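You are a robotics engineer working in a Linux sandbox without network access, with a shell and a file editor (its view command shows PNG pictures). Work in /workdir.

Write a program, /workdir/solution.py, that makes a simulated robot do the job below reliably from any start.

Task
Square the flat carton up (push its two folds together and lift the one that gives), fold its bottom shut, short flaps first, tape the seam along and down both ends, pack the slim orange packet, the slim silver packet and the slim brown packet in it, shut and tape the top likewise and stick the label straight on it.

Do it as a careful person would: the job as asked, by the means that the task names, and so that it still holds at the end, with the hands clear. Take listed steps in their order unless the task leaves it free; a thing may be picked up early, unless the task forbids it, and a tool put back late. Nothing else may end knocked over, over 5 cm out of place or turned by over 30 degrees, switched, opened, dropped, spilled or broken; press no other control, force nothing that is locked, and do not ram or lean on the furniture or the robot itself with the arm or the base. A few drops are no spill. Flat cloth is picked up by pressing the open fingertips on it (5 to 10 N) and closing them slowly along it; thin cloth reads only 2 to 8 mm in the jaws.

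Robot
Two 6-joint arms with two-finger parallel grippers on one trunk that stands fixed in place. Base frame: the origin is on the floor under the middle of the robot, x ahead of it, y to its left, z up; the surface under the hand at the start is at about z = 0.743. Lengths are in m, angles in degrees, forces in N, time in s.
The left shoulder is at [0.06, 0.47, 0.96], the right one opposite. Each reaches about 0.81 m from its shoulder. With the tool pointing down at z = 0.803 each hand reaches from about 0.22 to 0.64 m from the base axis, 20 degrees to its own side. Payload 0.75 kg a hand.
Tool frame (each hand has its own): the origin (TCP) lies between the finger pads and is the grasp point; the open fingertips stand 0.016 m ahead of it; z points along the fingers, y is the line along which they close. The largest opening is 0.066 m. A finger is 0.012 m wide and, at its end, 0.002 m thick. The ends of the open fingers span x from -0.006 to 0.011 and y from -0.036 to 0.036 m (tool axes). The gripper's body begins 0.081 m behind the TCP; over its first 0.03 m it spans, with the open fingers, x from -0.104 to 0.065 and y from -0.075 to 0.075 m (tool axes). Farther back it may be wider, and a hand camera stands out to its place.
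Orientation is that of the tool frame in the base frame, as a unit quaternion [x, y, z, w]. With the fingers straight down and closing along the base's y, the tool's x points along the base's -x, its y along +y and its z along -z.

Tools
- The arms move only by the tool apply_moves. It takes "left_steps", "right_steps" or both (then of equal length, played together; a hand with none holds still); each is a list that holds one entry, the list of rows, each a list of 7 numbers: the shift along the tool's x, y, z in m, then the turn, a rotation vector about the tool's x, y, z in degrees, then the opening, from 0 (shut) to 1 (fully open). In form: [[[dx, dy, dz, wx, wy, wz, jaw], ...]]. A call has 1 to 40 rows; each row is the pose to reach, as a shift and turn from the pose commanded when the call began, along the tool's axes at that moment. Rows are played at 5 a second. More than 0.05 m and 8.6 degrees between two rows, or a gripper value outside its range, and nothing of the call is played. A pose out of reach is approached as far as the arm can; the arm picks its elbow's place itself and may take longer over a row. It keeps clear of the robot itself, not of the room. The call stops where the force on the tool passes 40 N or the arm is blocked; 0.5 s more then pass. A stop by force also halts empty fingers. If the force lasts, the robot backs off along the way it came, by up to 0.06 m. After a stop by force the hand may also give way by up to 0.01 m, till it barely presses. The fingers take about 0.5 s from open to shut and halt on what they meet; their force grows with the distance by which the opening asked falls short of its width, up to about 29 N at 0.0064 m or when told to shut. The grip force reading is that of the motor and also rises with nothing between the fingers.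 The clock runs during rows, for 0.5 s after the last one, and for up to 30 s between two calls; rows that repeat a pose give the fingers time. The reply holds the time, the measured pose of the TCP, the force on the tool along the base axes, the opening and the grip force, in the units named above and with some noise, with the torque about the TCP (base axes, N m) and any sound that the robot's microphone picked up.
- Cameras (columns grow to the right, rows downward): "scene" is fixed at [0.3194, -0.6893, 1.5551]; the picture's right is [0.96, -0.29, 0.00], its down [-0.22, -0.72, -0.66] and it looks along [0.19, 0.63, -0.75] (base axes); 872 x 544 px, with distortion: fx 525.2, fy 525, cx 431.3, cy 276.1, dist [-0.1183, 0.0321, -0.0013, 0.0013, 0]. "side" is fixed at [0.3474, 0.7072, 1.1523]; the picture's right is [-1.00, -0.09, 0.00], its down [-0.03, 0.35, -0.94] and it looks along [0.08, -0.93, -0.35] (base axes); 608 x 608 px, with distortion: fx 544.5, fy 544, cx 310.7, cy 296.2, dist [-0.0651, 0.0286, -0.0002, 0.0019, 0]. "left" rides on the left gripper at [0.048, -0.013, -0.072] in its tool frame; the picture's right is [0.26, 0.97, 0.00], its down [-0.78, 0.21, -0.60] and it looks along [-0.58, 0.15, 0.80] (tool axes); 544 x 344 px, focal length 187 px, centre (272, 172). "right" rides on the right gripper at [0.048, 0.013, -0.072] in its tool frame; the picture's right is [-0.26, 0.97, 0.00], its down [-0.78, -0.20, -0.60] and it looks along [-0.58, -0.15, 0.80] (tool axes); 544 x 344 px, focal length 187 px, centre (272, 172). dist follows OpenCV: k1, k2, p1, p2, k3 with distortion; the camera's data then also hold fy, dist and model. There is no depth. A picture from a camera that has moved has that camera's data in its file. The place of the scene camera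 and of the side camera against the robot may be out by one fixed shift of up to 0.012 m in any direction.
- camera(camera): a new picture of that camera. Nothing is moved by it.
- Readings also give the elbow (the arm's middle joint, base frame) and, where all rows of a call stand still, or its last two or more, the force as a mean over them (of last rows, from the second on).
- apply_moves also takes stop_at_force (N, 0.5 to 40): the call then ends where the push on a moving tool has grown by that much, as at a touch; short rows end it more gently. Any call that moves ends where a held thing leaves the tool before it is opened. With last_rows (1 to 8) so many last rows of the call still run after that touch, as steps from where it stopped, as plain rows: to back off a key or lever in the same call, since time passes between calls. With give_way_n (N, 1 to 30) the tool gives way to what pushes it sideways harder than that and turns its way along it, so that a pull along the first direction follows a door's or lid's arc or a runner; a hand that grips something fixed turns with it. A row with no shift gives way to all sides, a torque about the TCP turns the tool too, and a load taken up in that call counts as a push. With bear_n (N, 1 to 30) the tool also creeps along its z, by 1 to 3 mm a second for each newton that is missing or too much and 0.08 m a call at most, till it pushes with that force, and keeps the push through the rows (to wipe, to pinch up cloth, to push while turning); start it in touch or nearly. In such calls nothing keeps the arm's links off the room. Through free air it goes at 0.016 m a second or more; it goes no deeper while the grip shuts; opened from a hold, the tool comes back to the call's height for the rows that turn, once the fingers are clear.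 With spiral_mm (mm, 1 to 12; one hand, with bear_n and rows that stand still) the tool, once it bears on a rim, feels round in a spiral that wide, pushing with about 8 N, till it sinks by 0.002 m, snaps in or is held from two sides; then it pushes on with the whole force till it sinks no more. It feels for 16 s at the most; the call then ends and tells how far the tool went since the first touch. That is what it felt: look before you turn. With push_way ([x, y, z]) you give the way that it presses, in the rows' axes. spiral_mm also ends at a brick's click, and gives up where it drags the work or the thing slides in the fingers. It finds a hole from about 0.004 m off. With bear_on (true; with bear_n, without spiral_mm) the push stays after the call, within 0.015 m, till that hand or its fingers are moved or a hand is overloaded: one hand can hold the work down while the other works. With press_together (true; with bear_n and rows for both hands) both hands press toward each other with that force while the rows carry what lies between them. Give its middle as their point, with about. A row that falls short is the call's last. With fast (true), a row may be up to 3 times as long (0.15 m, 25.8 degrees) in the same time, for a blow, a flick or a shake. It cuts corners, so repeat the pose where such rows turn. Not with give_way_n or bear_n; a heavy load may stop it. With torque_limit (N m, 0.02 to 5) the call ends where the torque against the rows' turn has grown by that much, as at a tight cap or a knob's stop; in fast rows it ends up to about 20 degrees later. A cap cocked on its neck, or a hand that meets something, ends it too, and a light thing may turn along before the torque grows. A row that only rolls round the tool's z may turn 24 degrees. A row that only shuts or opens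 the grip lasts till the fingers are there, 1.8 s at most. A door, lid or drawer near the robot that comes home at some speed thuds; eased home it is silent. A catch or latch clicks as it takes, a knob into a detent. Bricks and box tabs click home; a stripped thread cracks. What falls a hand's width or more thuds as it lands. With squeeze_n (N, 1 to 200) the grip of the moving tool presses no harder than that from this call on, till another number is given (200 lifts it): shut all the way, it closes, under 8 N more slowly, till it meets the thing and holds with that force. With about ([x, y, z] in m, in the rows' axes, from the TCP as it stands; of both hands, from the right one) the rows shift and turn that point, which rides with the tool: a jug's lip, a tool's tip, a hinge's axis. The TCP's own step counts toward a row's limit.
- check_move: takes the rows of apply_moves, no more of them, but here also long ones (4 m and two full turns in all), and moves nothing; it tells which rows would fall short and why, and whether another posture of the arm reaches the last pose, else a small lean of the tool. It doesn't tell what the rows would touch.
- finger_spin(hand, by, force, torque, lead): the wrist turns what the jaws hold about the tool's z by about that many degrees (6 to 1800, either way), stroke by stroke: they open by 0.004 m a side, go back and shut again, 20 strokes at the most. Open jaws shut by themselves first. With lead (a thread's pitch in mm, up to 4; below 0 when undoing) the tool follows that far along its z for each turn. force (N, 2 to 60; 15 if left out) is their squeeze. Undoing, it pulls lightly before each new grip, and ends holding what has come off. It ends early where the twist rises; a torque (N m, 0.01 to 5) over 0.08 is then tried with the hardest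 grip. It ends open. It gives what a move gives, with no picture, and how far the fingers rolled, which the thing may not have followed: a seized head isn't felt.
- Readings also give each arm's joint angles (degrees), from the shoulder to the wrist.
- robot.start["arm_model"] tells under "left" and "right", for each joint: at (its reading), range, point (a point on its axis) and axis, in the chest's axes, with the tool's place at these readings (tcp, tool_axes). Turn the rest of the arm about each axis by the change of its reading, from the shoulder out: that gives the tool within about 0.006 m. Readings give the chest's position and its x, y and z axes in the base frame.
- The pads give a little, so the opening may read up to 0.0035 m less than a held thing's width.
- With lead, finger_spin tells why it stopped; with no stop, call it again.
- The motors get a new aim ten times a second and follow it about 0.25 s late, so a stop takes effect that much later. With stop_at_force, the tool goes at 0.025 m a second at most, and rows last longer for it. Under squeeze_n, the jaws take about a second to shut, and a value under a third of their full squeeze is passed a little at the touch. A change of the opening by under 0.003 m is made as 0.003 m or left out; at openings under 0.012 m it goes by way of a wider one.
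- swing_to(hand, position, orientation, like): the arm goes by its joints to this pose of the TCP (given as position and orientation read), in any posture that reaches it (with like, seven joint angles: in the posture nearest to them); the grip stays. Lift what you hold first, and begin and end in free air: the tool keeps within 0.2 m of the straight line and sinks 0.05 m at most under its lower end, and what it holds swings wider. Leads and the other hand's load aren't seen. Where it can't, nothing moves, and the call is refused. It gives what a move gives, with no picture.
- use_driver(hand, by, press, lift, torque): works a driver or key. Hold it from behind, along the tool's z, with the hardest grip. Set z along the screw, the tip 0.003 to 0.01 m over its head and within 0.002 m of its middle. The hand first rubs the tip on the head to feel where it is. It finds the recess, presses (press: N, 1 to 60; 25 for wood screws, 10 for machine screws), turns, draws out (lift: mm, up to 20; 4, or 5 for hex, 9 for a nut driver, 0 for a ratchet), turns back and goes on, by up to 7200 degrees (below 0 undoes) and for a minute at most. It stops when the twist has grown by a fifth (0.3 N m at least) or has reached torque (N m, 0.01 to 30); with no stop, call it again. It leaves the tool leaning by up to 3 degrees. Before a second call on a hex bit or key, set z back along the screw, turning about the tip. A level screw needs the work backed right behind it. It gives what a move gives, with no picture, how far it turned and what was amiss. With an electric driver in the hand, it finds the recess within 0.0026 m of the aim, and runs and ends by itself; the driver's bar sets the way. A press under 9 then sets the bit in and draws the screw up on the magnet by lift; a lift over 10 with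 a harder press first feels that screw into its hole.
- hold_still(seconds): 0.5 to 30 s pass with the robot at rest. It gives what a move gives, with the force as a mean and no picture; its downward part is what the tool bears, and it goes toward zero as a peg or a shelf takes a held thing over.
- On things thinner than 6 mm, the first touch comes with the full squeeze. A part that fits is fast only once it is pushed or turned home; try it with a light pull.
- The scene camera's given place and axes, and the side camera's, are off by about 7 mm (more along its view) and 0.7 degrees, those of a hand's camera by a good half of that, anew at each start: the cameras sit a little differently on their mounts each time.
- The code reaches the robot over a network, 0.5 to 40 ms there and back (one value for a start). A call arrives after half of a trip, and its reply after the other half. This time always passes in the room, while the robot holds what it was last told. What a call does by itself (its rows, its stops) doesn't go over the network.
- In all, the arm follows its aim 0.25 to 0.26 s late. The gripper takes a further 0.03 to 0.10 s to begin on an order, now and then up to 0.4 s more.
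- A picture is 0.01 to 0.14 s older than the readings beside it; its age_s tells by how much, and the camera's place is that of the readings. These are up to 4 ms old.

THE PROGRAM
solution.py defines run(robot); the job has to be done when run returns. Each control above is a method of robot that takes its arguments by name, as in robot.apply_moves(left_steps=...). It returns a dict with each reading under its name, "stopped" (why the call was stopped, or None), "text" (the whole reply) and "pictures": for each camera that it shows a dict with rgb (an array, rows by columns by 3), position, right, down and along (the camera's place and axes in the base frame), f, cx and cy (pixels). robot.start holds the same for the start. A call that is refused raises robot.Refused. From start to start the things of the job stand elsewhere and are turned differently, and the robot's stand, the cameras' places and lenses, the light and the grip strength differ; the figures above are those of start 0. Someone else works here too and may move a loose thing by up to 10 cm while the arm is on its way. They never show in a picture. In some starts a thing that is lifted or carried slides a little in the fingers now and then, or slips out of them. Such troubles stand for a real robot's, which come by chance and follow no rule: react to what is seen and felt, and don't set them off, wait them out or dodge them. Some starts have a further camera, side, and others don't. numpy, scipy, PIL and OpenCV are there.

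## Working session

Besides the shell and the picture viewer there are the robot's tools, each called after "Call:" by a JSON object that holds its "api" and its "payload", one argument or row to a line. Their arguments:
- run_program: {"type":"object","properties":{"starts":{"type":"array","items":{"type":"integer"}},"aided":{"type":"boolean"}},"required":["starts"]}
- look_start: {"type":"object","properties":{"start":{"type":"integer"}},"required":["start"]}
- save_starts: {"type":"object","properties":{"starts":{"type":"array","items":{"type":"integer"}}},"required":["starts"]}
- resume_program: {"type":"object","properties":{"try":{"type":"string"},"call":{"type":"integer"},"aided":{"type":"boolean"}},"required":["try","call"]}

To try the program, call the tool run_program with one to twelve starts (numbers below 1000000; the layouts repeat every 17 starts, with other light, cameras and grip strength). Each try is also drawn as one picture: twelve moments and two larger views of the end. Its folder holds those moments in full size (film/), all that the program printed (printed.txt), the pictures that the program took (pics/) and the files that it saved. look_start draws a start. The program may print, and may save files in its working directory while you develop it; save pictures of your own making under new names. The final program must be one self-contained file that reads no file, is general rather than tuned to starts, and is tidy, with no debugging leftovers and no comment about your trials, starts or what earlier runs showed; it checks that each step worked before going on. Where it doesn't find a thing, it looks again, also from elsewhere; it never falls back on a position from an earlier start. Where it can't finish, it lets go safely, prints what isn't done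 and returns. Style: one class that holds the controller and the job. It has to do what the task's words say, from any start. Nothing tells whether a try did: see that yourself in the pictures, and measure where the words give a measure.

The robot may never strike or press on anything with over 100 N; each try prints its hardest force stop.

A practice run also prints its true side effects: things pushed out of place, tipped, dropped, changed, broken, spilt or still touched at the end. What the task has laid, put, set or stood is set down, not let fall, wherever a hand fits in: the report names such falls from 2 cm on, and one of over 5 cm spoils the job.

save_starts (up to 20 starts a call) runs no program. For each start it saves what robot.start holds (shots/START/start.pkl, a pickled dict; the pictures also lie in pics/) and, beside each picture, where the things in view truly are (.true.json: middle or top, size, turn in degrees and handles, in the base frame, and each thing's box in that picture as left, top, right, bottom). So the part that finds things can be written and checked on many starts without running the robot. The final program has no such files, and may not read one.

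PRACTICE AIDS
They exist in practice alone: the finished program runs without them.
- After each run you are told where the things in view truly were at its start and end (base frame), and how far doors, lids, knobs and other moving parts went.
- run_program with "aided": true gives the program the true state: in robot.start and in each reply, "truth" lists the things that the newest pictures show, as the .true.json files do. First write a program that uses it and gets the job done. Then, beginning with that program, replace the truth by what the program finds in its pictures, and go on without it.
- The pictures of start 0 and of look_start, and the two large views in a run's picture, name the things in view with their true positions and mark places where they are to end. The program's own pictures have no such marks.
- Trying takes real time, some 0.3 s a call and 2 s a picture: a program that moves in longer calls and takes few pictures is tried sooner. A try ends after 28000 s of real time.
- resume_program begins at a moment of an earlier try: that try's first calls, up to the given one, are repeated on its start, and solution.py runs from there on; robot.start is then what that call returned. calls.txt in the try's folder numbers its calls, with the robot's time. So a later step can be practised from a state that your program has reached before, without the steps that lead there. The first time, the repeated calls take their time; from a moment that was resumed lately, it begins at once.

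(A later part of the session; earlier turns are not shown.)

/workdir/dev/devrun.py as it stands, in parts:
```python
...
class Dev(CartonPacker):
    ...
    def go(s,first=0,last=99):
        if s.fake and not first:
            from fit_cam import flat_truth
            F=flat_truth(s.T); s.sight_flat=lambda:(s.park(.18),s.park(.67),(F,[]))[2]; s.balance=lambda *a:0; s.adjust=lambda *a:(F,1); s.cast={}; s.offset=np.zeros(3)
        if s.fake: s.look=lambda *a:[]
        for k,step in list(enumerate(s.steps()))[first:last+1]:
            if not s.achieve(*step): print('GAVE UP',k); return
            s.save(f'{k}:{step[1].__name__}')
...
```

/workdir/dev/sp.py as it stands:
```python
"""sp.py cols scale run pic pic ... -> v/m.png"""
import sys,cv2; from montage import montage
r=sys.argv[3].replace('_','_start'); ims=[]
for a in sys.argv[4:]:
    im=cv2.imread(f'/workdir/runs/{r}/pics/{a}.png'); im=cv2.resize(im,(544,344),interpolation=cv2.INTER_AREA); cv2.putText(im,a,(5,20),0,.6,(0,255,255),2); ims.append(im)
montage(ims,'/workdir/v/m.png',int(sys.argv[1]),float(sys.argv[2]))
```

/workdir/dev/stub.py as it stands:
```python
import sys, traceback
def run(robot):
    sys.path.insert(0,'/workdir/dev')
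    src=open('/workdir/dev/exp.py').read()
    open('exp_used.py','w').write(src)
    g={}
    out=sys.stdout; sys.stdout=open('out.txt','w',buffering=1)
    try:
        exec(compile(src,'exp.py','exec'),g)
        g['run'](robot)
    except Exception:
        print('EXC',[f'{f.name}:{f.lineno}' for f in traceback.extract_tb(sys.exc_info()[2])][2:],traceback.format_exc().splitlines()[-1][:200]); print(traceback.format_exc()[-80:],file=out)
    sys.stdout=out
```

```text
truly, at the start (base frame, m): flat carton middle [0.483, -0.062, 0.744], turned -71.0 degrees; slim orange packet middle [0.343, 0.146, 0.753], turned -77.0 degrees; flat carton inside top [0.441, -0.076, 0.83], turned -71.0 degrees; slim silver packet middle [0.423, 0.22, 0.753], turned -80.0 degrees; slim brown packet middle [0.505, 0.226, 0.753], turned -79.0 degrees; label middle [0.613, 0.261, 0.817], turned -101.0 degrees; flat carton left bottom flap middle [0.386, -0.058, 0.751], turned to 0.0 degrees (shut 90.0, open 0.0); flat carton front bottom flap middle [0.394, -0.092, 0.744], turned to 0.0 degrees (shut 90.0, open 0.0); flat carton left wall middle [0.471, -0.028, 0.751], turned to 2.0 degrees (shut 90.0, open 0.0); flat carton left top flap middle [0.557, 0.001, 0.751], turned to 0.0 degrees (shut 90.0, open 0.0); flat carton front top flap middle [0.572, -0.031, 0.744], turned to 0.0 degrees (shut 90.0, open 0.0); flat carton back bottom flap middle [0.449, -0.253, 0.753], turned to 0.0 degrees (shut 90.0, open 0.0); flat carton back wall middle [0.538, -0.223, 0.753], turned to 178.0 degrees (shut 90.0, open 0.0); flat carton right bottom flap middle [0.464, -0.285, 0.747], turned to -0.0 degrees (shut 90.0, open 0.0); flat carton right wall middle [0.549, -0.256, 0.747], turned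 to 2.0 degrees (shut 90.0, open 0.0); flat carton back top flap middle [0.626, -0.192, 0.753], turned to 0.0 degrees (shut 90.0, open 0.0)
truly, at the end (base frame, m): flat carton middle [0.462, -0.01, 0.794], turned -26.0 degrees; slim orange packet middle [0.467, -0.045, 0.761], turned -26.0 degrees; flat carton inside top [0.423, -0.088, 0.75], turned -26.0 degrees; slim silver packet middle [0.399, -0.14, 0.761], turned -26.0 degrees; slim brown packet middle [0.429, -0.091, 0.761], turned -27.0 degrees; label middle [0.385, -0.111, 0.847], turned -117.0 degrees; flat carton back wall middle [0.382, -0.164, 0.794], turned to 88.9 degrees (shut 90.0, open 0.0); flat carton back top flap middle [0.401, -0.125, 0.845], turned to 90.2 degrees (shut 90.0, open 0.0); flat carton left top flap middle [0.351, -0.053, 0.841], turned to 90.0 degrees (shut 90.0, open 0.0); flat carton front top flap middle [0.443, -0.049, 0.845], turned to 90.2 degrees (shut 90.0, open 0.0); flat carton left wall middle [0.312, -0.033, 0.794], turned to 91.1 degrees (shut 90.0, open 0.0); flat carton right top flap middle [0.493, -0.121, 0.841], turned to 89.9 degrees (shut 90.0, open 0.0); flat carton left bottom flap middle [0.351, -0.053, 0.747], turned to 89.7 degrees (shut 90.0, open 0.0); flat carton back bottom flap middle [0.401, -0.125, 0.744], turned to 90.0 degrees (shut 90.0, open 0.0); flat carton right wall middle [0.531, -0.141, 0.794], turned to 91.1 degrees (shut 90.0, open 0.0); flat carton front bottom flap middle [0.443, -0.049, 0.744], turned to 90.0 degrees (shut 90.0, open 0.0)
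truly, parts that move: flat carton left bottom flap turns from 90 (shut) to 0 (open) degrees: 0 at the start, 0 to 154.4 on the way, 89.7 at the end; flat carton front bottom flap turns from 90 (shut) to 0 (open) degrees: 0 at the start, 0 to 90.3 on the way, 90 at the end; flat carton left wall turns from 90 (shut) to 0 (open) degrees: 2 at the start, 2 to 135 on the way, 91.1 at the end; flat carton left top flap turns from 90 (shut) to 0 (open) degrees: 0 at the start, 0 to 148.4 on the way, 90 at the end; flat carton front top flap turns from 90 (shut) to 0 (open) degrees: 0 at the start, -0.1 to 90.3 on the way, 90.2 at the end; flat carton back bottom flap turns from 90 (shut) to 0 (open) degrees: 0 at the start, -1.4 to 90.4 on the way, 90 at the end; flat carton back wall turns from 90 (shut) to 0 (open) degrees: 178 at the start, 45 to 178 on the way, 88.9 at the end; flat carton right bottom flap turns from 90 (shut) to 0 (open) degrees: -0 at the start, -0 to 148.7 on the way, 89.9 at the end
The parcel is finished.

start 104: the program ran to its end; ended at 1278 s after 770 calls; force stops 0; side effects: none; picture: runs/096_start104/film.png
truly, at the start (base frame, m): flat carton middle [0.384, -0.075, 0.748], turned -68.0 degrees; slim orange packet middle [0.34, 0.137, 0.757], turned -22.0 degrees; flat carton inside top [0.343, -0.092, 0.834], turned -68.0 degrees; slim silver packet middle [0.35, 0.3, 0.757], turned 84.0 degrees; slim brown packet middle [0.492, 0.184, 0.757], turned 74.0 degrees; label middle [0.63, 0.228, 0.821], turned -118.0 degrees; flat carton left bottom flap middle [0.288, -0.077, 0.754], turned to 0.0 degrees (shut 90.0, open 0.0); flat carton left wall middle [0.371, -0.043, 0.754], turned to 2.0 degrees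 (shut 90.0, open 0.0); flat carton front bottom flap middle [0.298, -0.111, 0.748], turned to 0.0 degrees (shut 90.0, open 0.0); flat carton left top flap middle [0.454, -0.009, 0.754], turned to 0.0 degrees (shut 90.0, open 0.0); flat carton front top flap middle [0.471, -0.04, 0.748], turned to 0.0 degrees (shut 90.0, open 0.0); label feeder middle [0.653, 0.215, 0.783], turned -118.0 degrees; flat carton back bottom flap middle [0.362, -0.268, 0.757], turned to 0.0 degrees (shut 90.0, open 0.0); flat carton back wall middle [0.449, -0.233, 0.757], turned to 178.0 degrees (shut 90.0, open 0.0); flat carton right bottom flap middle [0.379, -0.299, 0.751], turned to -0.0 degrees (shut 90.0, open 0.0); flat carton back top flap middle [0.536, -0.197, 0.757], turned to 0.0 degrees (shut 90.0, open 0.0)
truly, at the end (base frame, m): flat carton middle [0.45, -0.003, 0.798], turned -24.0 degrees; label middle [0.376, -0.108, 0.851], turned -114.0 degrees; flat carton back wall middle [0.38, -0.162, 0.798], turned to 90.4 degrees (shut 90.0, open 0.0); flat carton back top flap middle [0.398, -0.123, 0.849], turned to 90.2 degrees (shut 90.0, open 0.0); flat carton left top flap middle [0.343, -0.05, 0.845], turned to 90.2 degrees (shut 90.0, open 0.0); flat carton front top flap middle [0.433, -0.043, 0.849], turned to 90.2 degrees (shut 90.0, open 0.0); flat carton left wall middle [0.304, -0.033, 0.798], turned to 89.6 degrees (shut 90.0, open 0.0); flat carton right top flap middle [0.487, -0.115, 0.845], turned to 90.2 degrees (shut 90.0, open 0.0); red tape gun middle [0.521, -0.491, 0.775], turned 14.0 degrees; flat carton back bottom flap middle [0.398, -0.123, 0.748], turned to 90.0 degrees (shut 90.0, open 0.0); flat carton right wall middle [0.526, -0.133, 0.798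], turned to 89.6 degrees (shut 90.0, open 0.0); flat carton left bottom flap middle [0.343, -0.05, 0.751], turned to 89.7 degrees (shut 90.0, open 0.0); flat carton front bottom flap middle [0.433, -0.043, 0.748], turned to 90.0 degrees (shut 90.0, open 0.0); label feeder middle [0.653, 0.215, 0.783], turned -118.0 degrees
truly, parts that move: flat carton left bottom flap turns from 90 (shut) to 0 (open) degrees: 0 at the start, 0 to 155.7 on the way, 89.7 at the end; flat carton left wall turns from 90 (shut) to 0 (open) degrees: 2 at the start, 2 to 135 on the way, 89.6 at the end; flat carton front bottom flap turns from 90 (shut) to 0 (open) degrees: 0 at the start, -1.2 to 90.5 on the way, 90 at the end; flat carton left top flap turns from 90 (shut) to 0 (open) degrees: 0 at the start, 0 to 148.8 on the way, 90.2 at the end; flat carton front top flap turns from 90 (shut) to 0 (open) degrees: 0 at the start, -2.6 to 90.3 on the way, 90.2 at the end; flat carton back bottom flap turns from 90 (shut) to 0 (open) degrees: 0 at the start, -1.5 to 90.5 on the way, 90 at the end; flat carton back wall turns from 90 (shut) to 0 (open) degrees: 178 at the start, 45 to 178 on the way, 90.4 at the end; flat carton right bottom flap turns from 90 (shut) to 0 (open) degrees: -0 at the start, -0.2 to 149.3 on the way, 90 at the end
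Couldn't pack the silver packet: stopped in row 5 (left hand): the force on the tool changed by as much as was asked; the commanded pose now lies on the row's line, as far along as the tool got
The parcel is finished.

start 105: the program ran to its end; ended at 1435 s after 904 calls; force stops 0; side effects: none; picture: runs/096_start105/film.png
truly, at the start (base frame, m): flat carton middle [0.449, -0.103, 0.732], turned -105.0 degrees; slim orange packet middle [0.306, 0.143, 0.742], turned -88.0 degrees; flat carton inside top [0.406, -0.091, 0.819], turned -105.0 degrees; slim silver packet middle [0.39, 0.204, 0.742], turned -87.0 degrees; slim brown packet middle [0.5, 0.156, 0.742], turned -91.0 degrees; label middle [0.591, 0.145, 0.805], turned -94.0 degrees; flat carton left bottom flap middle [0.371, -0.045, 0.739], turned to 0.0 degrees (shut 90.0, open 0.0); flat carton front bottom flap middle [0.358, -0.078, 0.732], turned to 0.0 degrees (shut 90.0, open 0.0); label feeder middle [0.617, 0.143, 0.768], turned -94.0 degrees; flat carton left wall middle [0.458, -0.069, 0.739], turned to 2.0 degrees (shut 90.0, open 0.0); flat carton back bottom flap middle [0.314, -0.242, 0.742], turned to 0.0 degrees (shut 90.0, open 0.0); flat carton right bottom flap middle [0.308, -0.277, 0.735], turned to -0.0 degrees (shut 90.0, open 0.0); flat carton back wall middle [0.404, -0.267, 0.742], turned to 178.0 degrees (shut 90.0, open 0.0); flat carton left top flap middle [0.545, -0.093, 0.739], turned to 0.0 degrees (shut 90.0, open 0.0); flat carton right wall middle [0.395, -0.301, 0.735], turned to 2.0 degrees (shut 90.0, open 0.0); flat carton front top flap middle [0.54, -0.128, 0.732], turned to 0.0 degrees (shut 90.0, open 0.0)
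truly, at the end (base frame, m): flat carton middle [0.45, -0.01, 0.783], turned -25.0 degrees; slim orange packet middle [0.449, -0.041, 0.749], turned -24.0 degrees; slim silver packet middle [0.386, -0.139, 0.749], turned -24.0 degrees; slim brown packet middle [0.42, -0.094, 0.749], turned -24.0 degrees; label middle [0.378, -0.114, 0.835], turned -114.0 degrees; flat carton back top flap middle [0.398, -0.13, 0.833], turned to 90.2 degrees (shut 90.0, open 0.0); flat carton back wall middle [0.38, -0.169, 0.783], turned to 91.1 degrees (shut 90.0, open 0.0); flat carton left top flap middle [0.344, -0.056, 0.829], turned to 89.9 degrees (shut 90.0, open 0.0); flat carton front top flap middle [0.432, -0.049, 0.833], turned to 90.2 degrees (shut 90.0, open 0.0); flat carton left wall middle [0.304, -0.039, 0.783], turned to 88.9 degrees (shut 90.0, open 0.0); flat carton right top flap middle [0.486, -0.123, 0.829], turned to 89.9 degrees (shut 90.0, open 0.0); flat carton back bottom flap middle [0.398, -0.13, 0.732], turned to 90.0 degrees (shut 90.0, open 0.0); red tape gun middle [0.517, -0.505, 0.759], turned -1.0 degrees; flat carton right wall middle [0.526, -0.14, 0.783], turned to 88.9 degrees (shut 90.0, open 0.0); flat carton left bottom flap middle [0.344, -0.056, 0.736], turned to 89.7 degrees (shut 90.0, open 0.0); label feeder middle [0.617, 0.143, 0.768], turned -94.0 degrees
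truly, parts that move: flat carton left bottom flap turns from 90 (shut) to 0 (open) degrees: 0 at the start, 0 to 155.8 on the way, 89.7 at the end; flat carton front bottom flap turns from 90 (shut) to 0 (open) degrees: 0 at the start, 0 to 90.5 on the way, 90 at the end; flat carton left wall turns from 90 (shut) to 0 (open) degrees: 2 at the start, 2 to 135 on the way, 88.9 at the end; flat carton back bottom flap turns from 90 (shut) to 0 (open) degrees: 0 at the start, 0 to 90.5 on the way, 90 at the end; flat carton right bottom flap turns from 90 (shut) to 0 (open) degrees: -0 at the start, -0 to 147.8 on the way, 89.9 at the end; flat carton back wall turns from 90 (shut) to 0 (open) degrees: 178 at the start, 45 to 178 on the way, 91.1 at the end; flat carton left top flap turns from 90 (shut) to 0 (open) degrees: 0 at the start, 0 to 142.6 on the way, 89.9 at the end; flat carton right wall turns from 90 (shut) to 0 (open) degrees: 2 at the start, 2 to 135 on the way, 88.9 at the end
Couldn't shut and tape the bottom: stopped in row 10 (right hand): the held thing left the tool; the commanded pose is now the measured one
Couldn't pack the orange packet: the orange packet isn't in sight
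Couldn't pack the brown packet: stopped in row 5 (left hand): the held thing left the tool; the commanded pose is now the measured one
The parcel is finished.

start 106: the program ran to its end; ended at 1233 s after 742 calls; force stops 0; side effects: none; picture: runs/096_start106/film.png
truly, at the start (base frame, m): slim orange packet middle [0.25, 0.142, 0.743], turned -87.0 degrees; flat carton inside top [0.315, -0.089, 0.82], turned -66.0 degrees; slim silver packet middle [0.332, 0.163, 0.743], turned -98.0 degrees; slim brown packet middle [0.455, 0.242, 0.743], turned 82.0 degrees; label middle [0.561, 0.202, 0.807], turned -78.0 degrees; flat carton left wall middle [0.341, -0.038, 0.741], turned to 2.0 degrees (shut 90.0, open 0.0); flat carton back wall middle [0.425, -0.225, 0.744], turned to 178.0 degrees (shut 90.0, open 0.0); flat carton front top flap middle [0.441, -0.032, 0.734], turned to 0.0 degrees (shut 90.0, open 0.0); flat carton left top flap middle [0.423, -0.002, 0.741], turned to 0.0 degrees (shut 90.0, open 0.0); flat carton back top flap middle [0.511, -0.187, 0.744], turned to 0.0 degrees (shut 90.0, open 0.0); flat carton front bottom flap middle [0.27, -0.109, 0.734], turned to 0.0 degrees (shut 90.0, open 0.0); flat carton left bottom flap middle [0.259, -0.075, 0.741], turned to 0.0 degrees (shut 90.0, open 0.0); flat carton right wall middle [0.44, -0.258, 0.737], turned to 2.0 degrees (shut 90.0, open 0.0); flat carton back bottom flap middle [0.34, -0.264, 0.744], turned to 0.0 degrees (shut 90.0, open 0.0); flat carton right top flap middle [0.522, -0.221, 0.737], turned to -0.0 degrees (shut 90.0, open 0.0); flat carton right bottom flap middle [0.358, -0.294, 0.737], turned to -0.0 degrees (shut 90.0, open 0.0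)
truly, at the end (base frame, m): flat carton middle [0.444, -0.003, 0.784], turned -22.0 degrees; slim orange packet middle [0.439, -0.033, 0.751], turned 158.0 degrees; flat carton inside top [0.411, -0.084, 0.74], turned -22.0 degrees; slim silver packet middle [0.387, -0.137, 0.751], turned -22.0 degrees; slim brown packet middle [0.432, -0.094, 0.751], turned 158.0 degrees; label middle [0.377, -0.109, 0.837], turned -111.0 degrees; flat carton back wall middle [0.381, -0.165, 0.784], turned to 91.1 degrees (shut 90.0, open 0.0); flat carton back top flap middle [0.397, -0.125, 0.835], turned to 90.2 degrees (shut 90.0, open 0.0); flat carton front top flap middle [0.428, -0.043, 0.835], turned to 90.1 degrees (shut 90.0, open 0.0); flat carton left top flap middle [0.34, -0.054, 0.831], turned to 89.9 degrees (shut 90.0, open 0.0); red tape gun middle [0.471, -0.458, 0.761], turned 8.0 degrees; flat carton left wall middle [0.3, -0.038, 0.784], turned to 88.9 degrees (shut 90.0, open 0.0); flat carton right top flap middle [0.485, -0.115, 0.831], turned to 89.9 degrees (shut 90.0, open 0.0); label feeder middle [0.586, 0.208, 0.769], turned -78.0 degrees; flat carton back bottom flap middle [0.397, -0.125, 0.734], turned to 90.0 degrees (shut 90.0, open 0.0); flat carton right wall middle [0.525, -0.131, 0.784], turned to 88.9 degrees (shut 90.0, open 0.0)
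truly, parts that move: flat carton left wall turns from 90 (shut) to 0 (open) degrees: 2 at the start, 2 to 135 on the way, 88.9 at the end; flat carton back wall turns from 90 (shut) to 0 (open) degrees: 178 at the start, 45 to 178 on the way, 91.1 at the end; flat carton front top flap turns from 90 (shut) to 0 (open) degrees: 0 at the start, -0.1 to 90.2 on the way, 90.1 at the end; flat carton left top flap turns from 90 (shut) to 0 (open) degrees: 0 at the start, 0 to 142.8 on the way, 89.9 at the end; flat carton back top flap turns from 90 (shut) to 0 (open) degrees: 0 at the start, -0.7 to 90.3 on the way, 90.2 at the end; flat carton front bottom flap turns from 90 (shut) to 0 (open) degrees: 0 at the start, 0 to 90.3 on the way, 90 at the end; flat carton left bottom flap turns from 90 (shut) to 0 (open) degrees: 0 at the start, 0 to 154.4 on the way, 89.7 at the end; flat carton right wall turns from 90 (shut) to 0 (open) degrees: 2 at the start, 2 to 135 on the way, 88.9 at the end
The parcel is finished.
```

View /workdir/runs/096_start95/film.png

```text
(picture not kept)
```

```bash
cd /workdir/dev; sed -n 832,933p sol.py; ls /workdir/runs/096_start95/ /workdir/runs/096_start95/pics | head -120; cat exp.py; cat full.py; cat devrun.py | head -120
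```

```text
    def fold_tip(self, x, z, lean, back, finger=0):
        """A fingertip in the lying carton's cross-section; the hand leans along x, and back to the robot."""
        return tip_at(self.flat, (x, -0.025, z), turn(X, back) @ aim((-sin(lean), 0, -cos(lean)), -Y), finger)

    def centre_flat(self, leans):
        """Press both hands' fingertips on the flat carton and slide it to where both can work on it."""
        middle = pose((0.43, np.clip(self.flat[1, 3], -0.17, 0.04), self.table), turn(Z, -88))
        y = np.clip(0.43 - self.flat[0, 3], -0.08, 0.08)

        def hands(shares, z):
            tools = {hand: [] for hand in HANDS}
            for share, (hand, x) in itertools.product(shares, (("left", -0.07), ("right", 0.2))):
                point = at(blend(self.flat, middle, share), (x, y, z))
                ahead, lean = unit((point - SHOULDER[hand]) * (1, 1, 0)), np.interp(share, (0, 1), (leans[hand], 20))
                tools[hand].append(tip_at(np.eye(4), point, aim(sin(lean) * ahead - cos(lean) * Z, -ahead)))
            return tools

        self.jaw = {hand: 0.0 for hand in HANDS}
        self.travel(**{hand: tools[0] for hand, tools in hands([0], 0.09).items()})
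        self.require(self.find_lying([2]) < 0.03, "the carton was moved")
        self.move(**hands([0], 0.008))
        self.press(left=-6 * Z, right=-6 * Z)
        self.move(speed=0.06, **hands(np.linspace(0, 1, 12), 0.008))
        self.press(left=0 * Z, right=0 * Z)
        self.flat = middle

    def clear_fold(self, back):
        """Nudge away a packet that lies so near the left fold that the leaning hand would bear on it."""
        first, *way = (self.fold_tip(x, z, -5, back["left"]) for x, z in
                       ((-0.11, 0.09), (-0.11, 0.012), (-0.162, 0.012), (-0.15, 0.012), (-0.14, 0.09)))
        self.jaw["left"] = 0.0
        self.travel(left=first)
        self.move(speed=0.05, left=way)

    def open_up(self, back):
        """Push the two folds together and lift the one that gives."""
        height = (0.008, 0.007, 0.0095, 0.006)[self.tries % 4]

        def hands(out, *angles, up=0.0):
            return {"left": [self.fold_tip(-0.121 - out, 0.0015 + up, -30, back["left"])] * len(angles),
                    "right": [self.fold_tip(0.121 + out + 0.17 * cos(angle),
                                            height + up - angle / 10000 + 0.17 * sin(angle),
                                            18 + angle / 5, back["right"], -1) for angle in angles]}

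        def squeeze(newtons):
            return {"left": newtons * (self.flat[:3, 0] - 0.15 * Z), "right": -newtons * self.flat[:3, 0]}

        self.jaw = {"left": 0.0, "right": 1.0}
        self.travel(**{hand: tools[0] for hand, tools in hands(0.01, 0, up=0.085).items()})
        self.require(self.find_lying([2]) < 0.012, "the carton was moved")
        self.move(**hands(0.01, 0))
        self.move(**hands(0.001, 0))
        self.settle(*HANDS)
        self.press(**squeeze(15))
        self.push = squeeze(20)
        self.move(speed=0.02, **hands(0, 3, 6, 9))
        self.push = squeeze(8)
        self.move(speed=0.04, **hands(0, 15, 20, 25, 30))
        wall = self.tip("right", -1) - self.tip("left") - 0.242 * self.flat[:3, 0]
        self.push = squeeze(4)
        if 0.15 < np.linalg.norm(wall) < 0.185 and wall[2] > 0.04:
            self.move(speed=0.06, **hands(0, *range(35, 81, 5)))
            self.wait(3)
            self.push = squeeze(1)
            self.move(speed=0.06, **hands(0, 70, 60, 50, 40, 30))
        self.push = squeeze(0)
        self.move(**{hand: pose(0.03 * Z - 0.015 * SIDE[hand] * self.flat[:3, 0]) @ self.goal(hand) for hand in HANDS})

    def square_up(self, back):
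        """Bend the walls well past square and hold them there, so that they spring back to square."""
        slide, along = 0.05, self.flat[:3, 0]

        def left(x, z, lean=30):
            return self.fold_tip(x - 0.122, z, -lean, back["left"])

        def hook(x, angle):
            return self.fold_tip(x + 0.123 + 0.156 * cos(angle), 0.003 + 0.156 * sin(angle), 22, back["right"], -1)

        def top(angle):
            return self.fold_tip(slide + 0.06 + 0.173 * cos(angle), 0.003 + 0.173 * sin(angle), 13, back["right"], 1)

        start = min(self.skew - 8, 75)
        self.jaw = {"left": 0.0, "right": 1.0}
        self.travel(left=left(-0.02, 0.1), right=shift(z=0.06) @ hook(0.03, start))
        self.require(self.find_lying([self.skew]) < 0.015, "the carton was moved")
        self.move(left=left(-0.008, 0.002), right=hook(0.018, start))
        self.push = {"left": 3 * along, "right": -3 * along}
        shares = np.linspace(0, 1, 8)
        self.move(speed=0.06, left=[left(slide * share, 0.002, 30 + 5 * share) for share in shares],
                  right=[hook(slide * share, start + (84 - start) * share) for share in shares])
        self.move(right=top(84))
        self.press(left=0 * Z, right=-4 * along - 12 * Z)
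        self.travel(left=left(slide - 0.03, 0.08, 35))
        self.stand_by(self.flat[:3, 3] + 0.08 * Y, 0.22, ["left"])
        self.move(speed=0.06, right=[top(angle) for angle in range(90, 136, 5)])
        self.wait(9)
        self.push["right"] = -4 * Z
        self.move(speed=0.06, right=[top(angle) for angle in range(130, 84, -5)])
        self.push["right"] = 0 * Z
        self.move(speed=0.06, right=pose(0.05 * along + 0.04 * Z) @ self.goal("right"))

/workdir/runs/096_start95/:
calls.txt
film
film.png
pics
printed.txt
solution.py

/workdir/runs/096_start95/pics:
000_left.json
000_left.png
000_right.json
000_right.png
000_scene.json
000_scene.png
000_side.json
000_side.png
002_scene.json
002_scene.png
003_side.json
003_side.png
005_scene.json
005_scene.png
006_side.json
006_side.png
012_left.json
012_left.png
015_left.json
015_left.png
019_left.json
019_left.png
023_left.json
023_left.png
026_left.json
026_left.png
030_left.json
030_left.png
033_left.json
033_left.png
037_left.json
037_left.png
041_left.json
041_left.png
045_left.json
045_left.png
050_right.json
050_right.png
054_right.json
054_right.png
058_right.json
058_right.png
061_right.json
061_right.png
065_right.json
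065_right.png
071_right.json
071_right.png
074_right.json
074_right.png
078_right.json
078_right.png
082_right.json
082_right.png
085_right.json
085_right.png
089_scene.json
089_scene.png
090_side.json
090_side.png
092_scene.json
092_scene.png
093_side.json
093_side.png
097_left.json
097_left.png
100_left.json
100_left.png
103_left.json
103_left.png
104_scene.json
104_scene.png
109_left.json
109_left.png
110_right.json
110_right.png
111_scene.json
111_scene.png
129_left.json
129_left.png
130_right.json
130_right.png
131_scene.json
131_scene.png
140_left.json
140_left.png
141_right.json
141_right.png
142_scene.json
142_scene.png
147_left.json
147_left.png
148_right.json
148_right.png
149_scene.json
149_scene.png
166_left.json
166_left.png
167_right.json
167_right.png
168_scene.json
168_scene.png
177_left.json
177_left.png
178_right.json
178_right.png
179_scene.json
179_scene.png
184_left.json
184_left.png
185_right.json
from devrun import *
def run(robot): Dev(robot).go()
from devrun import *
def run(robot): Dev(robot).go()
"""dev wrapper round sol.CartonPacker: logging, truth comparison, checkpoints"""
import sys,os,re,pickle,time,traceback,types; sys.path.insert(0,'/workdir/dev')
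import numpy as np
src=open('/workdir/dev/sol.py').read(); sol=types.ModuleType('sol'); exec(compile(src,'/workdir/dev/sol.py','exec'),sol.__dict__); globals().update({k:v for k,v in sol.__dict__.items() if k[0]!='_' and k!='run'})
np.set_printoptions(precision=3,suppress=True,linewidth=200,legacy='1.25')
heading=lambda F:np.degrees(np.arctan2(F[1,0],F[0,0]))
f0=lambda a,k=0:','.join('%.*f'%(k,x) for x in a)
class Dev(CartonPacker):
    def __init__(s,robot,state=None):
        CartonPacker.__init__(s,robot); s.n=0; s.T={}
        if state: s.__dict__.update(pickle.load(open('/workdir/runs/%s/state_%d.pkl'%state,'rb')))
        s.fake=robot.__class__.__name__=='Fake'; s.note(robot.start); globals()['logf']=open('log.txt','w',buffering=1); open('sol_used.py','w').write(src)
    def note(s,r):
        for t in r.get('truth') or []: s.T[t['name']]=t
    def save(s,tag=''):
        pickle.dump({k:v for k,v in s.__dict__.items() if k not in('robot','reading','logf','fake') and not callable(v)},open(f'state_{s.n}.pkl','wb')); print('CK',s.n,tag,'t',s.reading['time_s'],s.ang())
    def ang(s):
        T=s.T
        if 'flat carton' not in T: return ''
        g=lambda n:'%.0f'%T['flat carton '+n]['now'] if 'flat carton '+n in T else '?'; t=T['flat carton']
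        return f"c {f0(t['centre'],3)} y{t['yaw']:.0f} t{t['tilt']} w{g('left wall')} "+' '.join(e[0]+','.join(g(f'{n} {e} flap') for n in('left','right','front','back')) for e in('bottom','top'))
    def call(s,control,**kw):
        if s.room: return s.reading
        s.n+=1; r=CartonPacker.call(s,control,**kw); s.note(r)
        st=[f for f in traceback.extract_stack() if f.filename.endswith('sol.py') and f.name not in('play','call','<listcomp>')]
        where=' '.join(f'{f.name}:{f.lineno}' for f in st[-2:-1])+' '+(st[-1].name if st else '')
        extra=[l for l in r['text'].split('\n') if not re.match(r'(left_|right_|chest|time_s|taken|stops so far|(left|right) joints allow)',l)]
        if control=='camera':
            pickle.dump(dict(name=kw['camera'],pic=r['pictures'][kw['camera']],reading={k:v for k,v in s.reading.items() if k not in('pictures','truth')},T=dict(s.T),cal=(s.zero_error,s.mount_error,s.cast)),open(f'v{s.n:03d}.pkl','wb')) if not s.fake else 0
            print(s.n,where,kw['camera'],file=logf)
        else:
            print(s.n,where,*[f"| {h[0]} e {f0((s.tool(h)-s.goal(h))[:3,3]*1000)} F {f0(r[h+'_wrist_force'])} w{s.width(h)*1000:.0f}" for h in HANDS if h+'_steps' in kw],'|',s.ang(),*extra,file=logf)
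        for l in extra:
            if 'heard: rip' not in l: print('   >>',s.n,where,l[:200])
        return r
    def order(s,h,q):
        T=CartonPacker.order(s,h,q); return tool_pose(h,q) if s.fake else T
    def rehearse(s,step,options,*a):
        f=step.__func__; twins=[]
        def g(self,*b): self.why={}; f(self,*b); twins.append(self)
        c,r=CartonPacker.rehearse(s,types.MethodType(g,s),options,*a); T={h:twins[list(options).index(c[h])] for h in HANDS}
        print('  >',f.__name__,*[x for x in a if np.ndim(x)==0],list(c.values()),*[T[h].why[h] for h in HANDS if T[h].room[h]<.5],'room',*['%.1f'%T[h].room[h] for h in HANDS]); return c,r
    def blame(s,h,t):
        s.why[h]='%s@%s %s'%(h[0],[f.lineno for f in traceback.extract_stack() if f.filename.endswith('sol.py') and f.name not in('move','travel','solve','play','press','settle','grip')][-1],t)
    def solve(s,h,T):
        old=s.room and s.room[h]; q=CartonPacker.solve(s,h,T)
        if s.room and s.room[h]<old: s.blame(h,'far')
        return q
    def play(s,paths,**k):
        old=s.room and dict(s.room); CartonPacker.play(s,paths,**k)
        for h in paths if s.room else []:
            if s.room[h]<min(old[h],.5):
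                q=min(paths[h],key=lambda q:s.room_at(h,q)); m=np.minimum(q-s.zero_error[h]-JOINT_MIN,JOINT_MAX-q+s.zero_error[h])/JOINT_SPARE
                s.blame(h,'jump' if s.room_at(h,q)>s.room[h]+1e-6 else f'q{m.argmin()+1}' if m.min()<s.room[h]+1e-6 else 'obst')
    def true_box(s):
        t=s.T['flat carton']; F=pose([*t['centre'][:2],s.box[2,3]],turn(Z,t['yaw']))
        return min([shift(*s.offset[:2])@F@shift(0,k*.0865)@turn(Z,a) for k in(-1,1) for a in(0,180)],key=lambda B:gap(B,s.box)[0]+gap(B,s.box)[1]/1000)
    def find_box(s):
        if s.fake or s.room: return 0
        s.best=-1; d=CartonPacker.find_box(s); B=s.true_box(); print('  box',s.n,'moved %.0f'%(d*1000),'err',f0((s.box-B)[:2,3]*1000),'%.1f'%(heading(s.box)-heading(B)),'score %.2f'%s.best,'at',f0(s.box[:2,3],3),round(heading(s.box))); return d
    def adjust(s,flat,views):
        F,a=CartonPacker.adjust(s,flat,views); s.offset=F[:3,3]-s.T['flat carton']['centre']+[0,0,.0017]; print('  adjust',round(a,2),s.vs_flat(F),*[f0(s.zero_error[h],1) for h in HANDS]); return F,a
    def vs_flat(s,F):
        t=s.T.get('flat carton')
        return t and f"err {f0((F[:3,3]-t['centre']+[0,0,.0017])*1000)} {heading(F)-t['yaw']:.1f}"
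    def search(s,*a,**k):
        r=CartonPacker.search(s,*a,**k); s.best=max(getattr(s,'best',-1),r[1]); s.scores=getattr(s,'scores',[])[-3:]+[r[1]]; return r
    def find_lying(s,skews):
        if s.fake or s.room: return 0
        s.best=-1; d=CartonPacker.find_lying(s,skews); print('  lying',s.n,s.vs_flat(s.flat),'skew',s.skew,'score %.2f'%s.best); return d
    def true_on_table(s,name,z=0,spin=0):
        t=s.T[name]; return pose([*np.add(t['centre'],s.offset)[:2],s.table+z],turn(Z,t['yaw']+spin))
    def true_gun(s): return s.true_on_table('red tape gun',.023)@shift(-.058,-.018 if s.T['red tape gun']['tilt']<90 else .018)
    def slide_gun(s,goal,grip):
        CartonPacker.slide_gun(s,goal,grip)
        if s.fake and not s.room: t=s.T['red tape gun']; t['centre'][:2]=at(goal,(.058,.018,0))[:2]; t['yaw']=heading(goal)
    def find_gun(s,*a):
        if s.fake: s.lay_gun(s.true_gun()); return 0
        s.best=-1; s.support=0; d=CartonPacker.find_gun(s,*a); E=inverse(s.true_gun())@s.gun; print('  gun',s.n,'moved %.0f'%(d*1000),'err',f0(E[:2,3]*1000),'%.1f'%heading(E),'score',f0(s.scores[-len(a[-1]):],2),s.support,'tilt',s.T['red tape gun']['tilt']); return d
    def fit(s,*a,**k):
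        r=CartonPacker.fit(s,*a,**k); s.support=max(r[1],getattr(s,'support',0)); return r
    def held_gun(s):
        from core2 import gun_truth
        g=shift(-.058,-.018,.023); return pose(s.offset)@gun_truth(s.T['red tape gun'],s.tool('right')@inverse(s.hold))@g
    def measure_hold(s,*a):
        if s.room or s.fake: return
        s.support=0; CartonPacker.measure_hold(s,*a); G=s.held_gun(); M=s.tool('right')@inverse(s.hold)
        print('  hold',s.n,f0(s.hold[:3,3]*1000),'sag %.0f'%np.degrees(np.arctan2(s.hold[0,2],-s.hold[2,2])),'roller err',f0((at(inverse(G)@M,ROLLER)-ROLLER)*1000),'rot',f0(rotation_vector(inverse(G)@M),1),'n',s.support)
    def roll(s,*st):
        for x in st:
            CartonPacker.roll(s,x)
            if not(s.room or s.fake): print('    roller',x,f0(at(inverse(s.true_box()@shift(z=HINGE))@s.held_gun(),ROLLER)*1000),file=logf)
    cheat=False
    def find_packet(s,c,views,reach,yaws):
        G=s.true_on_table(f'slim {c} packet'); old=s.packet
        if s.fake: s.packet=G; return 0
        s.best=-1
        try: d=CartonPacker.find_packet(s,c,views,reach,yaws)
        except RuntimeError:
            if not s.cheat: print('  packet',c,'not seen %.2f'%s.best); raise
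        E=inverse(G)@s.packet; print('  packet',c,s.n,'err',f0(E[:2,3]*1000),'%.0f'%((heading(E)+90)%180-90),'score %.2f'%s.best)
        if s.cheat: s.packet=min(G,G@turn(Z,180),key=lambda P:gap(P,old)[1])
        return gap(old,s.packet)[0]
    def rake(s,*a):
        CartonPacker.rake(s,*a)
        if s.fake and not s.room:
            t=min([t for t in s.T.values() if 'packet' in t['name']],key=lambda t:np.linalg.norm(t['centre']-s.packet[:3,3])); t['centre'][:2]=(s.packet[:3,3]-.07*s.packet[:3,1]*np.sign(s.packet[0,1]))[:2]
    def find_label(s,views,reach):
        G=s.true_on_table('label',.075,90); s.best=-1
        if s.fake: s.pinpoint=lambda *a:(G,1)
        d=CartonPacker.find_label(s,views,reach); E=inverse(G)@s.label; print('  label',s.n,'err',f0(E[:2,3]*1000),'%.1f'%heading(E),'score %.2f'%s.best); return d
    def tape_marks(s,*a):
        m=CartonPacker.tape_marks(s,*a)|s.fake; print('  tape',s.n,''.join('.#'[int(x)] for x in m)); return m
    def stands(s):
        if s.fake: s.rise(.33); s.stand_by(s.spot[:3,3]+.1*Z,.33); return True
        s.scores=[]; r=CartonPacker.stands(s); print('  stands',r,f0(s.scores,2)); return r
    def bottom_up(s):
        if s.fake: s.view_box(); return not s.flaps_up
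        return CartonPacker.bottom_up(s)
    def find_packed(s,c):
```

```bash
cd /workdir/dev; cp stub.py /workdir/solution.py; cat > exp.py <<'EOF'
from devrun import *
def run(robot): Dev(robot).go(0,2)
EOF
sed -n 120,200p devrun.py; cat res.py; cat /workdir/runs/096_start95/calls.txt | sed -n 105,170p | cut -c1-200
```

```text
    def find_packed(s,c):
        if s.fake: s.pinpoint=lambda *a:(s.floor()@shift(0,.05*(1 if c=='orange' else -1)),1)
        s.best=-1; r=CartonPacker.find_packed(s,c); B=inverse(s.true_box()); t=s.T[f'slim {c} packet']
        print('  inbox',s.n,c,'score %.2f'%(0 if s.fake else s.scores[-1]),'seen',f0(at(inverse(s.box),s.packet[:3,3])[:2]*1000),'true',f0(at(B,np.add(t['centre'],s.offset))*1000),'%.0f'%((t['yaw']-heading(s.box)+90)%180-90)); return r
    def is_labelled(s):
        if s.fake: s.view_box(); s.asked=getattr(s,'asked',0)+1; return s.asked>1
        r=CartonPacker.is_labelled(s); t=s.T['label']; print('  labelled',s.n,r,'score %.2f'%s.scores[-1],'true',f0(at(inverse(s.true_box()),np.add(t['centre'],s.offset))*1000),'%.0f'%((t['yaw']-heading(s.true_box()))%180-90)); return r
    def check_lying(s):
        r=CartonPacker.check_lying(s)
        if s.fake:
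            s.skew=26 if s.skew<10 else 86
            if s.skew>80: s.flat=s.flat@shift(.047)
        return s.skew
    def succeeds(s,name,step,*a):
        def g(*a):
            try: step(*a)
            except Exception as e: print('!!',s.n,[f'{f.name}:{f.lineno}' for f in traceback.extract_tb(e.__traceback__) if f.filename.endswith('sol.py') and f.name not in('perform','require','play')],s.ang()); raise
        if s.fake: step(*a); return True
        return CartonPacker.succeeds(s,name,g,*a)
    def go(s,first=0,last=99):
        if s.fake and not first:
            from fit_cam import flat_truth
            F=flat_truth(s.T); s.sight_flat=lambda:(s.park(.18),s.park(.67),(F,[]))[2]; s.balance=lambda *a:0; s.adjust=lambda *a:(F,1); s.cast={}; s.offset=np.zeros(3)
        if s.fake: s.look=lambda *a:[]
        for k,step in list(enumerate(s.steps()))[first:last+1]:
            if not s.achieve(*step): print('GAVE UP',k); return
            s.save(f'{k}:{step[1].__name__}')
    def require(s,c,t):
        if not(s.fake and 'fingers' in t): CartonPacker.require(s,c,t)
def resumed(robot,run):
    """find the checkpoint of that run number whose time matches"""
    import glob
    for f in glob.glob(f'/workdir/runs/{run}_start*/out.txt'):
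        for l in open(f):
            m=re.match(r'CK (\d+) (\d+):\S+ t ([\d.]+)',l)
            if m and abs(float(m[3])-robot.start['time_s'])<.16: return Dev(robot,(f.split('/')[-2],int(m[1]))),int(m[2])+1
    raise Exception('no checkpoint at %s'%robot.start['time_s'])
from devrun import *
def run(robot):
    s,k=resumed(robot,'082'); s.go(k)
105 186.9 s apply_moves
106 188.9 s apply_moves
107 193.0 s apply_moves
108 193.0 s camera
109 193.1 s camera
110 193.1 s camera
111 195.1 s apply_moves
112 196.1 s apply_moves
113 197.0 s apply_moves
114 198.8 s apply_moves
115 199.5 s swing_to
116 200.3 s swing_to
117 201.0 s apply_moves
118 202.9 s apply_moves
119 202.9 s camera
120 203.0 s camera
121 203.0 s camera
122 210.6 s apply_moves
123 215.9 s apply_moves
124 219.8 s apply_moves
125 219.8 s camera
126 219.8 s camera
127 219.9 s camera
128 221.7 s apply_moves
129 222.4 s apply_moves
130 223.2 s apply_moves
131 224.0 s apply_moves
132 224.7 s apply_moves
133 226.6 s apply_moves
134 229.0 s apply_moves
135 231.3 s apply_moves
136 235.9 s apply_moves
137 239.4 s hold_still
138 242.9 s apply_moves
139 243.8 s apply_moves
140 245.8 s apply_moves
141 249.9 s apply_moves
142 250.0 s camera
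143 250.0 s camera
144 250.0 s camera
145 252.0 s apply_moves
146 252.9 s apply_moves
147 253.7 s apply_moves
148 255.4 s apply_moves
149 256.1 s swing_to
150 256.8 s swing_to
151 257.6 s apply_moves
152 259.3 s apply_moves
153 259.3 s camera
154 259.4 s camera
155 259.4 s camera
156 267.1 s apply_moves
157 272.5 s apply_moves
158 276.2 s apply_moves
159 276.2 s camera
160 276.3 s camera
161 276.3 s camera
162 278.2 s apply_moves
163 278.9 s apply_moves
164 279.6 s apply_moves
165 280.4 s apply_moves
166 282.3 s apply_moves
167 284.6 s apply_moves
168 287.0 s apply_moves
169 291.5 s apply_moves
170 295.1 s hold_still
```

Call:
{"api": "run_program", "payload": {
  "starts": [95],
  "aided": true
}}

```text
start 95: the program ran to its end; ended at 192 s after 110 calls; force stops 0; side effects: none; picture: runs/097_start95/film.png
truly, at the start (base frame, m): flat carton middle [0.363, -0.004, 0.735], turned -82.0 degrees; slim orange packet middle [0.249, 0.307, 0.745], turned 91.0 degrees; flat carton inside top [0.319, -0.01, 0.822], turned -82.0 degrees; slim silver packet middle [0.355, 0.239, 0.745], turned -92.0 degrees; slim brown packet middle [0.442, 0.243, 0.745], turned -85.0 degrees; label middle [0.538, 0.274, 0.809], turned -69.0 degrees; flat carton left bottom flap middle [0.269, 0.018, 0.742], turned to 0.0 degrees (shut 90.0, open 0.0); flat carton front bottom flap middle [0.27, -0.017, 0.735], turned to 0.0 degrees (shut 90.0, open 0.0); flat carton left wall middle [0.358, 0.031, 0.742], turned to 2.0 degrees (shut 90.0, open 0.0); label feeder middle [0.563, 0.283, 0.771], turned -69.0 degrees; flat carton back bottom flap middle [0.294, -0.186, 0.745], turned to 0.0 degrees (shut 90.0, open 0.0); flat carton left top flap middle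 [0.447, 0.043, 0.742], turned to 0.0 degrees (shut 90.0, open 0.0); flat carton back wall middle [0.387, -0.172, 0.745], turned to 178.0 degrees (shut 90.0, open 0.0); flat carton front top flap middle [0.456, 0.009, 0.735], turned to 0.0 degrees (shut 90.0, open 0.0); flat carton right bottom flap middle [0.303, -0.22, 0.738], turned to -0.0 degrees (shut 90.0, open 0.0); flat carton right wall middle [0.392, -0.207, 0.738], turned to 2.0 degrees (shut 90.0, open 0.0)
truly, at the end (base frame, m): flat carton middle [0.368, -0.004, 0.735], turned -83.0 degrees; slim orange packet middle [0.249, 0.307, 0.745], turned 91.0 degrees; flat carton inside top [0.324, -0.01, 0.822], turned -83.0 degrees; slim silver packet middle [0.355, 0.239, 0.745], turned -92.0 degrees; slim brown packet middle [0.442, 0.243, 0.745], turned -85.0 degrees; label middle [0.538, 0.274, 0.809], turned -69.0 degrees; flat carton back bottom flap middle [0.294, -0.167, 0.815], turned to 0.0 degrees (shut 90.0, open 0.0); flat carton back wall middle [0.388, -0.155, 0.815], turned to 153.6 degrees (shut 90.0, open 0.0); flat carton right bottom flap middle [0.304, -0.211, 0.773], turned to -0.0 degrees (shut 90.0, open 0.0); flat carton right wall middle [0.393, -0.199, 0.774], turned to 26.4 degrees (shut 90.0, open 0.0); flat carton left wall middle [0.362, 0.041, 0.777], turned to 26.4 degrees (shut 90.0, open 0.0); red tape gun middle [0.448, -0.409, 0.763], turned 2.0 degrees; flat carton left top flap middle [0.452, 0.052, 0.777], turned to 0.0 degrees (shut 90.0, open 0.0); flat carton back top flap middle [0.481, -0.143, 0.815], turned to 0.0 degrees (shut 90.0, open 0.0); flat carton left bottom flap middle [0.273, 0.029, 0.777], turned to 0.0 degrees (shut 90.0, open 0.0); flat carton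 right top flap middle [0.482, -0.188, 0.773], turned to -0.0 degrees (shut 90.0, open 0.0)
truly, parts that move: flat carton left bottom flap turns from 90 (shut) to 0 (open) degrees: 0 at the start, 0 to 0 on the way, 0 at the end; flat carton front bottom flap turns from 90 (shut) to 0 (open) degrees: 0 at the start, 0 to 0.3 on the way, 0.3 at the end; flat carton left wall turns from 90 (shut) to 0 (open) degrees: 2 at the start, 2 to 81.5 on the way, 26.4 at the end; flat carton back bottom flap turns from 90 (shut) to 0 (open) degrees: 0 at the start, 0 to 0 on the way, 0 at the end; flat carton left top flap turns from 90 (shut) to 0 (open) degrees: 0 at the start, 0 to 0 on the way, 0 at the end; flat carton back wall turns from 90 (shut) to 0 (open) degrees: 178 at the start, 98.5 to 178 on the way, 153.6 at the end; flat carton front top flap turns from 90 (shut) to 0 (open) degrees: 0 at the start, 0 to 0.2 on the way, 0.2 at the end; flat carton right bottom flap turns from 90 (shut) to 0 (open) degrees: -0 at the start, -0 to -0 on the way, -0 at the end
```

```bash
cd /workdir/dev; cat ures.py; sed -n 80,106p /workdir/runs/096_start95/calls.txt | tr '\n' ';'; echo; ./L 097_95 86 110 220; cat /workdir/runs/097_start95/out.txt
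```

```text
from devrun import *
CASES=(('087_start59',230,'088_start59',5,5),('087_start56',241,'088_start56',5,5))
def run(robot):
    for run,n,cal,first,last in CASES:
        l=[l for l in open(f'/workdir/runs/{run}/calls.txt') if l.split()[0]==str(n)][0]
        if abs(float(l.split()[1])-robot.start['time_s'])<.16: break
    else: raise Exception('no case')
    ck=int([l for l in open(f'/workdir/runs/{cal}/out.txt') if l.startswith('CK')][-1].split()[1])
    s=Dev(robot,(cal,ck)); s.way_back={}; s.take_over(); s.recover(); s.tries=1; s.view_box(); s.go(first,last)
80 144.0 s camera;81 145.4 s apply_moves;82 146.4 s hold_still;83 146.4 s camera;84 147.8 s apply_moves;85 148.8 s hold_still;86 148.8 s camera;87 148.8 s camera;88 154.1 s apply_moves;89 159.4 s apply_moves;90 162.8 s apply_moves;91 162.8 s camera;92 162.8 s camera;93 162.9 s camera;94 164.7 s apply_moves;95 165.6 s apply_moves;96 166.3 s apply_moves;97 167.1 s apply_moves;98 167.8 s apply_moves;99 169.7 s apply_moves;100 172.1 s apply_moves;101 174.4 s apply_moves;102 178.9 s apply_moves;103 182.5 s hold_still;104 186.0 s apply_moves;105 186.9 s apply_moves;106 188.9 s apply_moves;
88 clear_fold:864 travel | l e -0,1,0 F -0,-1,1 w0 | c 0.363,-0.004,0.735 y-82 t0 w2 b0,-0,0,0 t0,-0,0,0
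89 clear_fold:865 move | l e 0,1,-2 F -1,0,-2 w0 | c 0.363,-0.004,0.735 y-82 t0 w2 b0,-0,0,0 t0,-0,0,0
90 open_up:881 travel | l e -1,-0,-0 F 2,-2,-2 w0 | r e -2,-2,1 F -2,-1,-1 w66 | c 0.363,-0.004,0.735 y-82 t0 w2 b0,-0,0,0 t0,-0,0,0
94 open_up:883 move | l e 1,1,-1 F -3,4,4 w0 | r e 0,-1,0 F 1,-0,2 w66 | c 0.363,-0.004,0.735 y-82 t0 w2 b0,-0,0,0 t0,-0,0,0
95 open_up:884 move | l e 2,6,-1 F -6,12,12 w0 | r e 0,-1,-0 F -1,-1,1 w66 | c 0.363,-0.004,0.735 y-82 t0 w2 b0,-0,0,0 t0,-0,0,0
96 open_up:885 settle | l e -2,-3,-0 F -2,4,2 w0 | c 0.363,-0.006,0.735 y-82 t0 w2 b0,-0,0,0 t0,-0,0,0
97 open_up:885 settle | l e -3,-3,1 F 2,-1,-2 w0 | c 0.363,-0.007,0.735 y-81 t0 w2 b0,-0,0,0 t0,-0,0,0
98 open_up:885 settle | l e 0,0,0 F 2,-1,-1 w0 | c 0.363,-0.007,0.735 y-81 t0 w2 b0,-0,0,0 t0,-0,0,0
99 open_up:886 press | l e 2,0,2 F -1,11,-0 w0 | r e 1,4,1 F -1,-11,1 w66 | c 0.364,-0.002,0.735 y-82 t0 w2 b0,-0,0,0 t0,-0,0,0
100 open_up:888 move | l e 4,-0,3 F -4,20,0 w0 | r e 3,2,2 F 3,-19,1 w66 | c 0.366,-0.004,0.736 y-82 t0 w12 b0,-0,0,0 t0,-0,0,0
101 open_up:890 move | l e 4,-0,3 F -1,7,-1 w0 | r e 0,1,2 F 0,-7,-1 w66 | c 0.366,-0.005,0.736 y-82 t0 w32 b0,-0,0,0 t0,-0,0,0
102 open_up:894 move | l e 6,2,3 F -2,7,-2 w0 | r e 5,-2,5 F -4,-10,8 w66 | c 0.370,-0.007,0.737 y-82 t1 w82 b0,-0,0,0 t0,-0,0,0
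103 open_up:895 wait | c 0.370,-0.006,0.737 y-82 t1 w82 b0,-0,0,0 t0,-0,0,0
104 open_up:897 move | l e 5,2,3 F -1,1,-1 w0 | r e 1,1,0 F 0,-1,3 w66 | c 0.368,-0.004,0.735 y-83 t0 w30 b0,-0,0,0 t0,-0,0,0
105 open_up:899 move | l e 0,-1,1 F 1,-3,-2 w0 | r e 1,-0,1 F -0,0,-3 w66 | c 0.368,-0.004,0.735 y-83 t0 w26 b0,-0,0,0 t0,-0,0,0
106 rise:564 travel | l e 0,1,-0 F 0,1,-2 w0 | r e -0,-1,-0 F -0,1,-2 w66 | c 0.368,-0.004,0.735 y-83 t0 w26 b0,-0,0,0 t0,-0,0,0
107 stand_by:573 travel | l e -2,-0,-0 F 2,-2,1 w66 | r e -2,1,1 F 2,1,-0 w66 | c 0.368,-0.004,0.735 y-83 t0 w26 b0,-0,0,0 t0,-0,0,0
  adjust 0.93 err 5,3,1 0.7 -1.5,-0.2,0.1,1.9,1.3,-2.4 2.4,0.1,-0.3,-4.7,-2.7,-2.3
CK 77 0:get_bearings t 131.1 c 0.363,-0.004,0.735 y-82 t0 w2 b0,-0,0,0 t0,-0,0,0
  label 87 err -4,5 1.1 score 0.99
CK 87 1:find_feeder t 148.2 c 0.363,-0.004,0.735 y-82 t0 w2 b0,-0,0,0 t0,-0,0,0
  > clear_fold [10, 10] room 1.0 1.0
  > open_up [0, 10] room 1.0 1.0
  > square_up [0, 10] room 1.0 1.0
  > clear_fold [10, 10] room 1.0 1.0
  > open_up [0, 10] room 1.0 1.0
  lying 93 err 5,3,1 0.6 skew 2 score 0.54
  lying 110 err 3,7,1 1.8 skew 26 score 0.54
CK 110 2:open_carton t 191.8 c 0.368,-0.004,0.735 y-83 t0 w26 b0,-0,0,0 t0,-0,0,0
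```

```bash
cd /workdir/dev; ./py sp.py 3 0.8 096_95 109_left 110_right 111_scene 129_left 130_right 131_scene 147_left 148_right 149_scene; ls /workdir/runs/096_start95/film
```

```text
00_0s.png
01_36s.png
02_98s.png
03_131s.png
04_182s.png
05_250s.png
06_316s.png
07_420s.png
08_475s.png
09_503s.png
10_558s.png
11_595s.png
```

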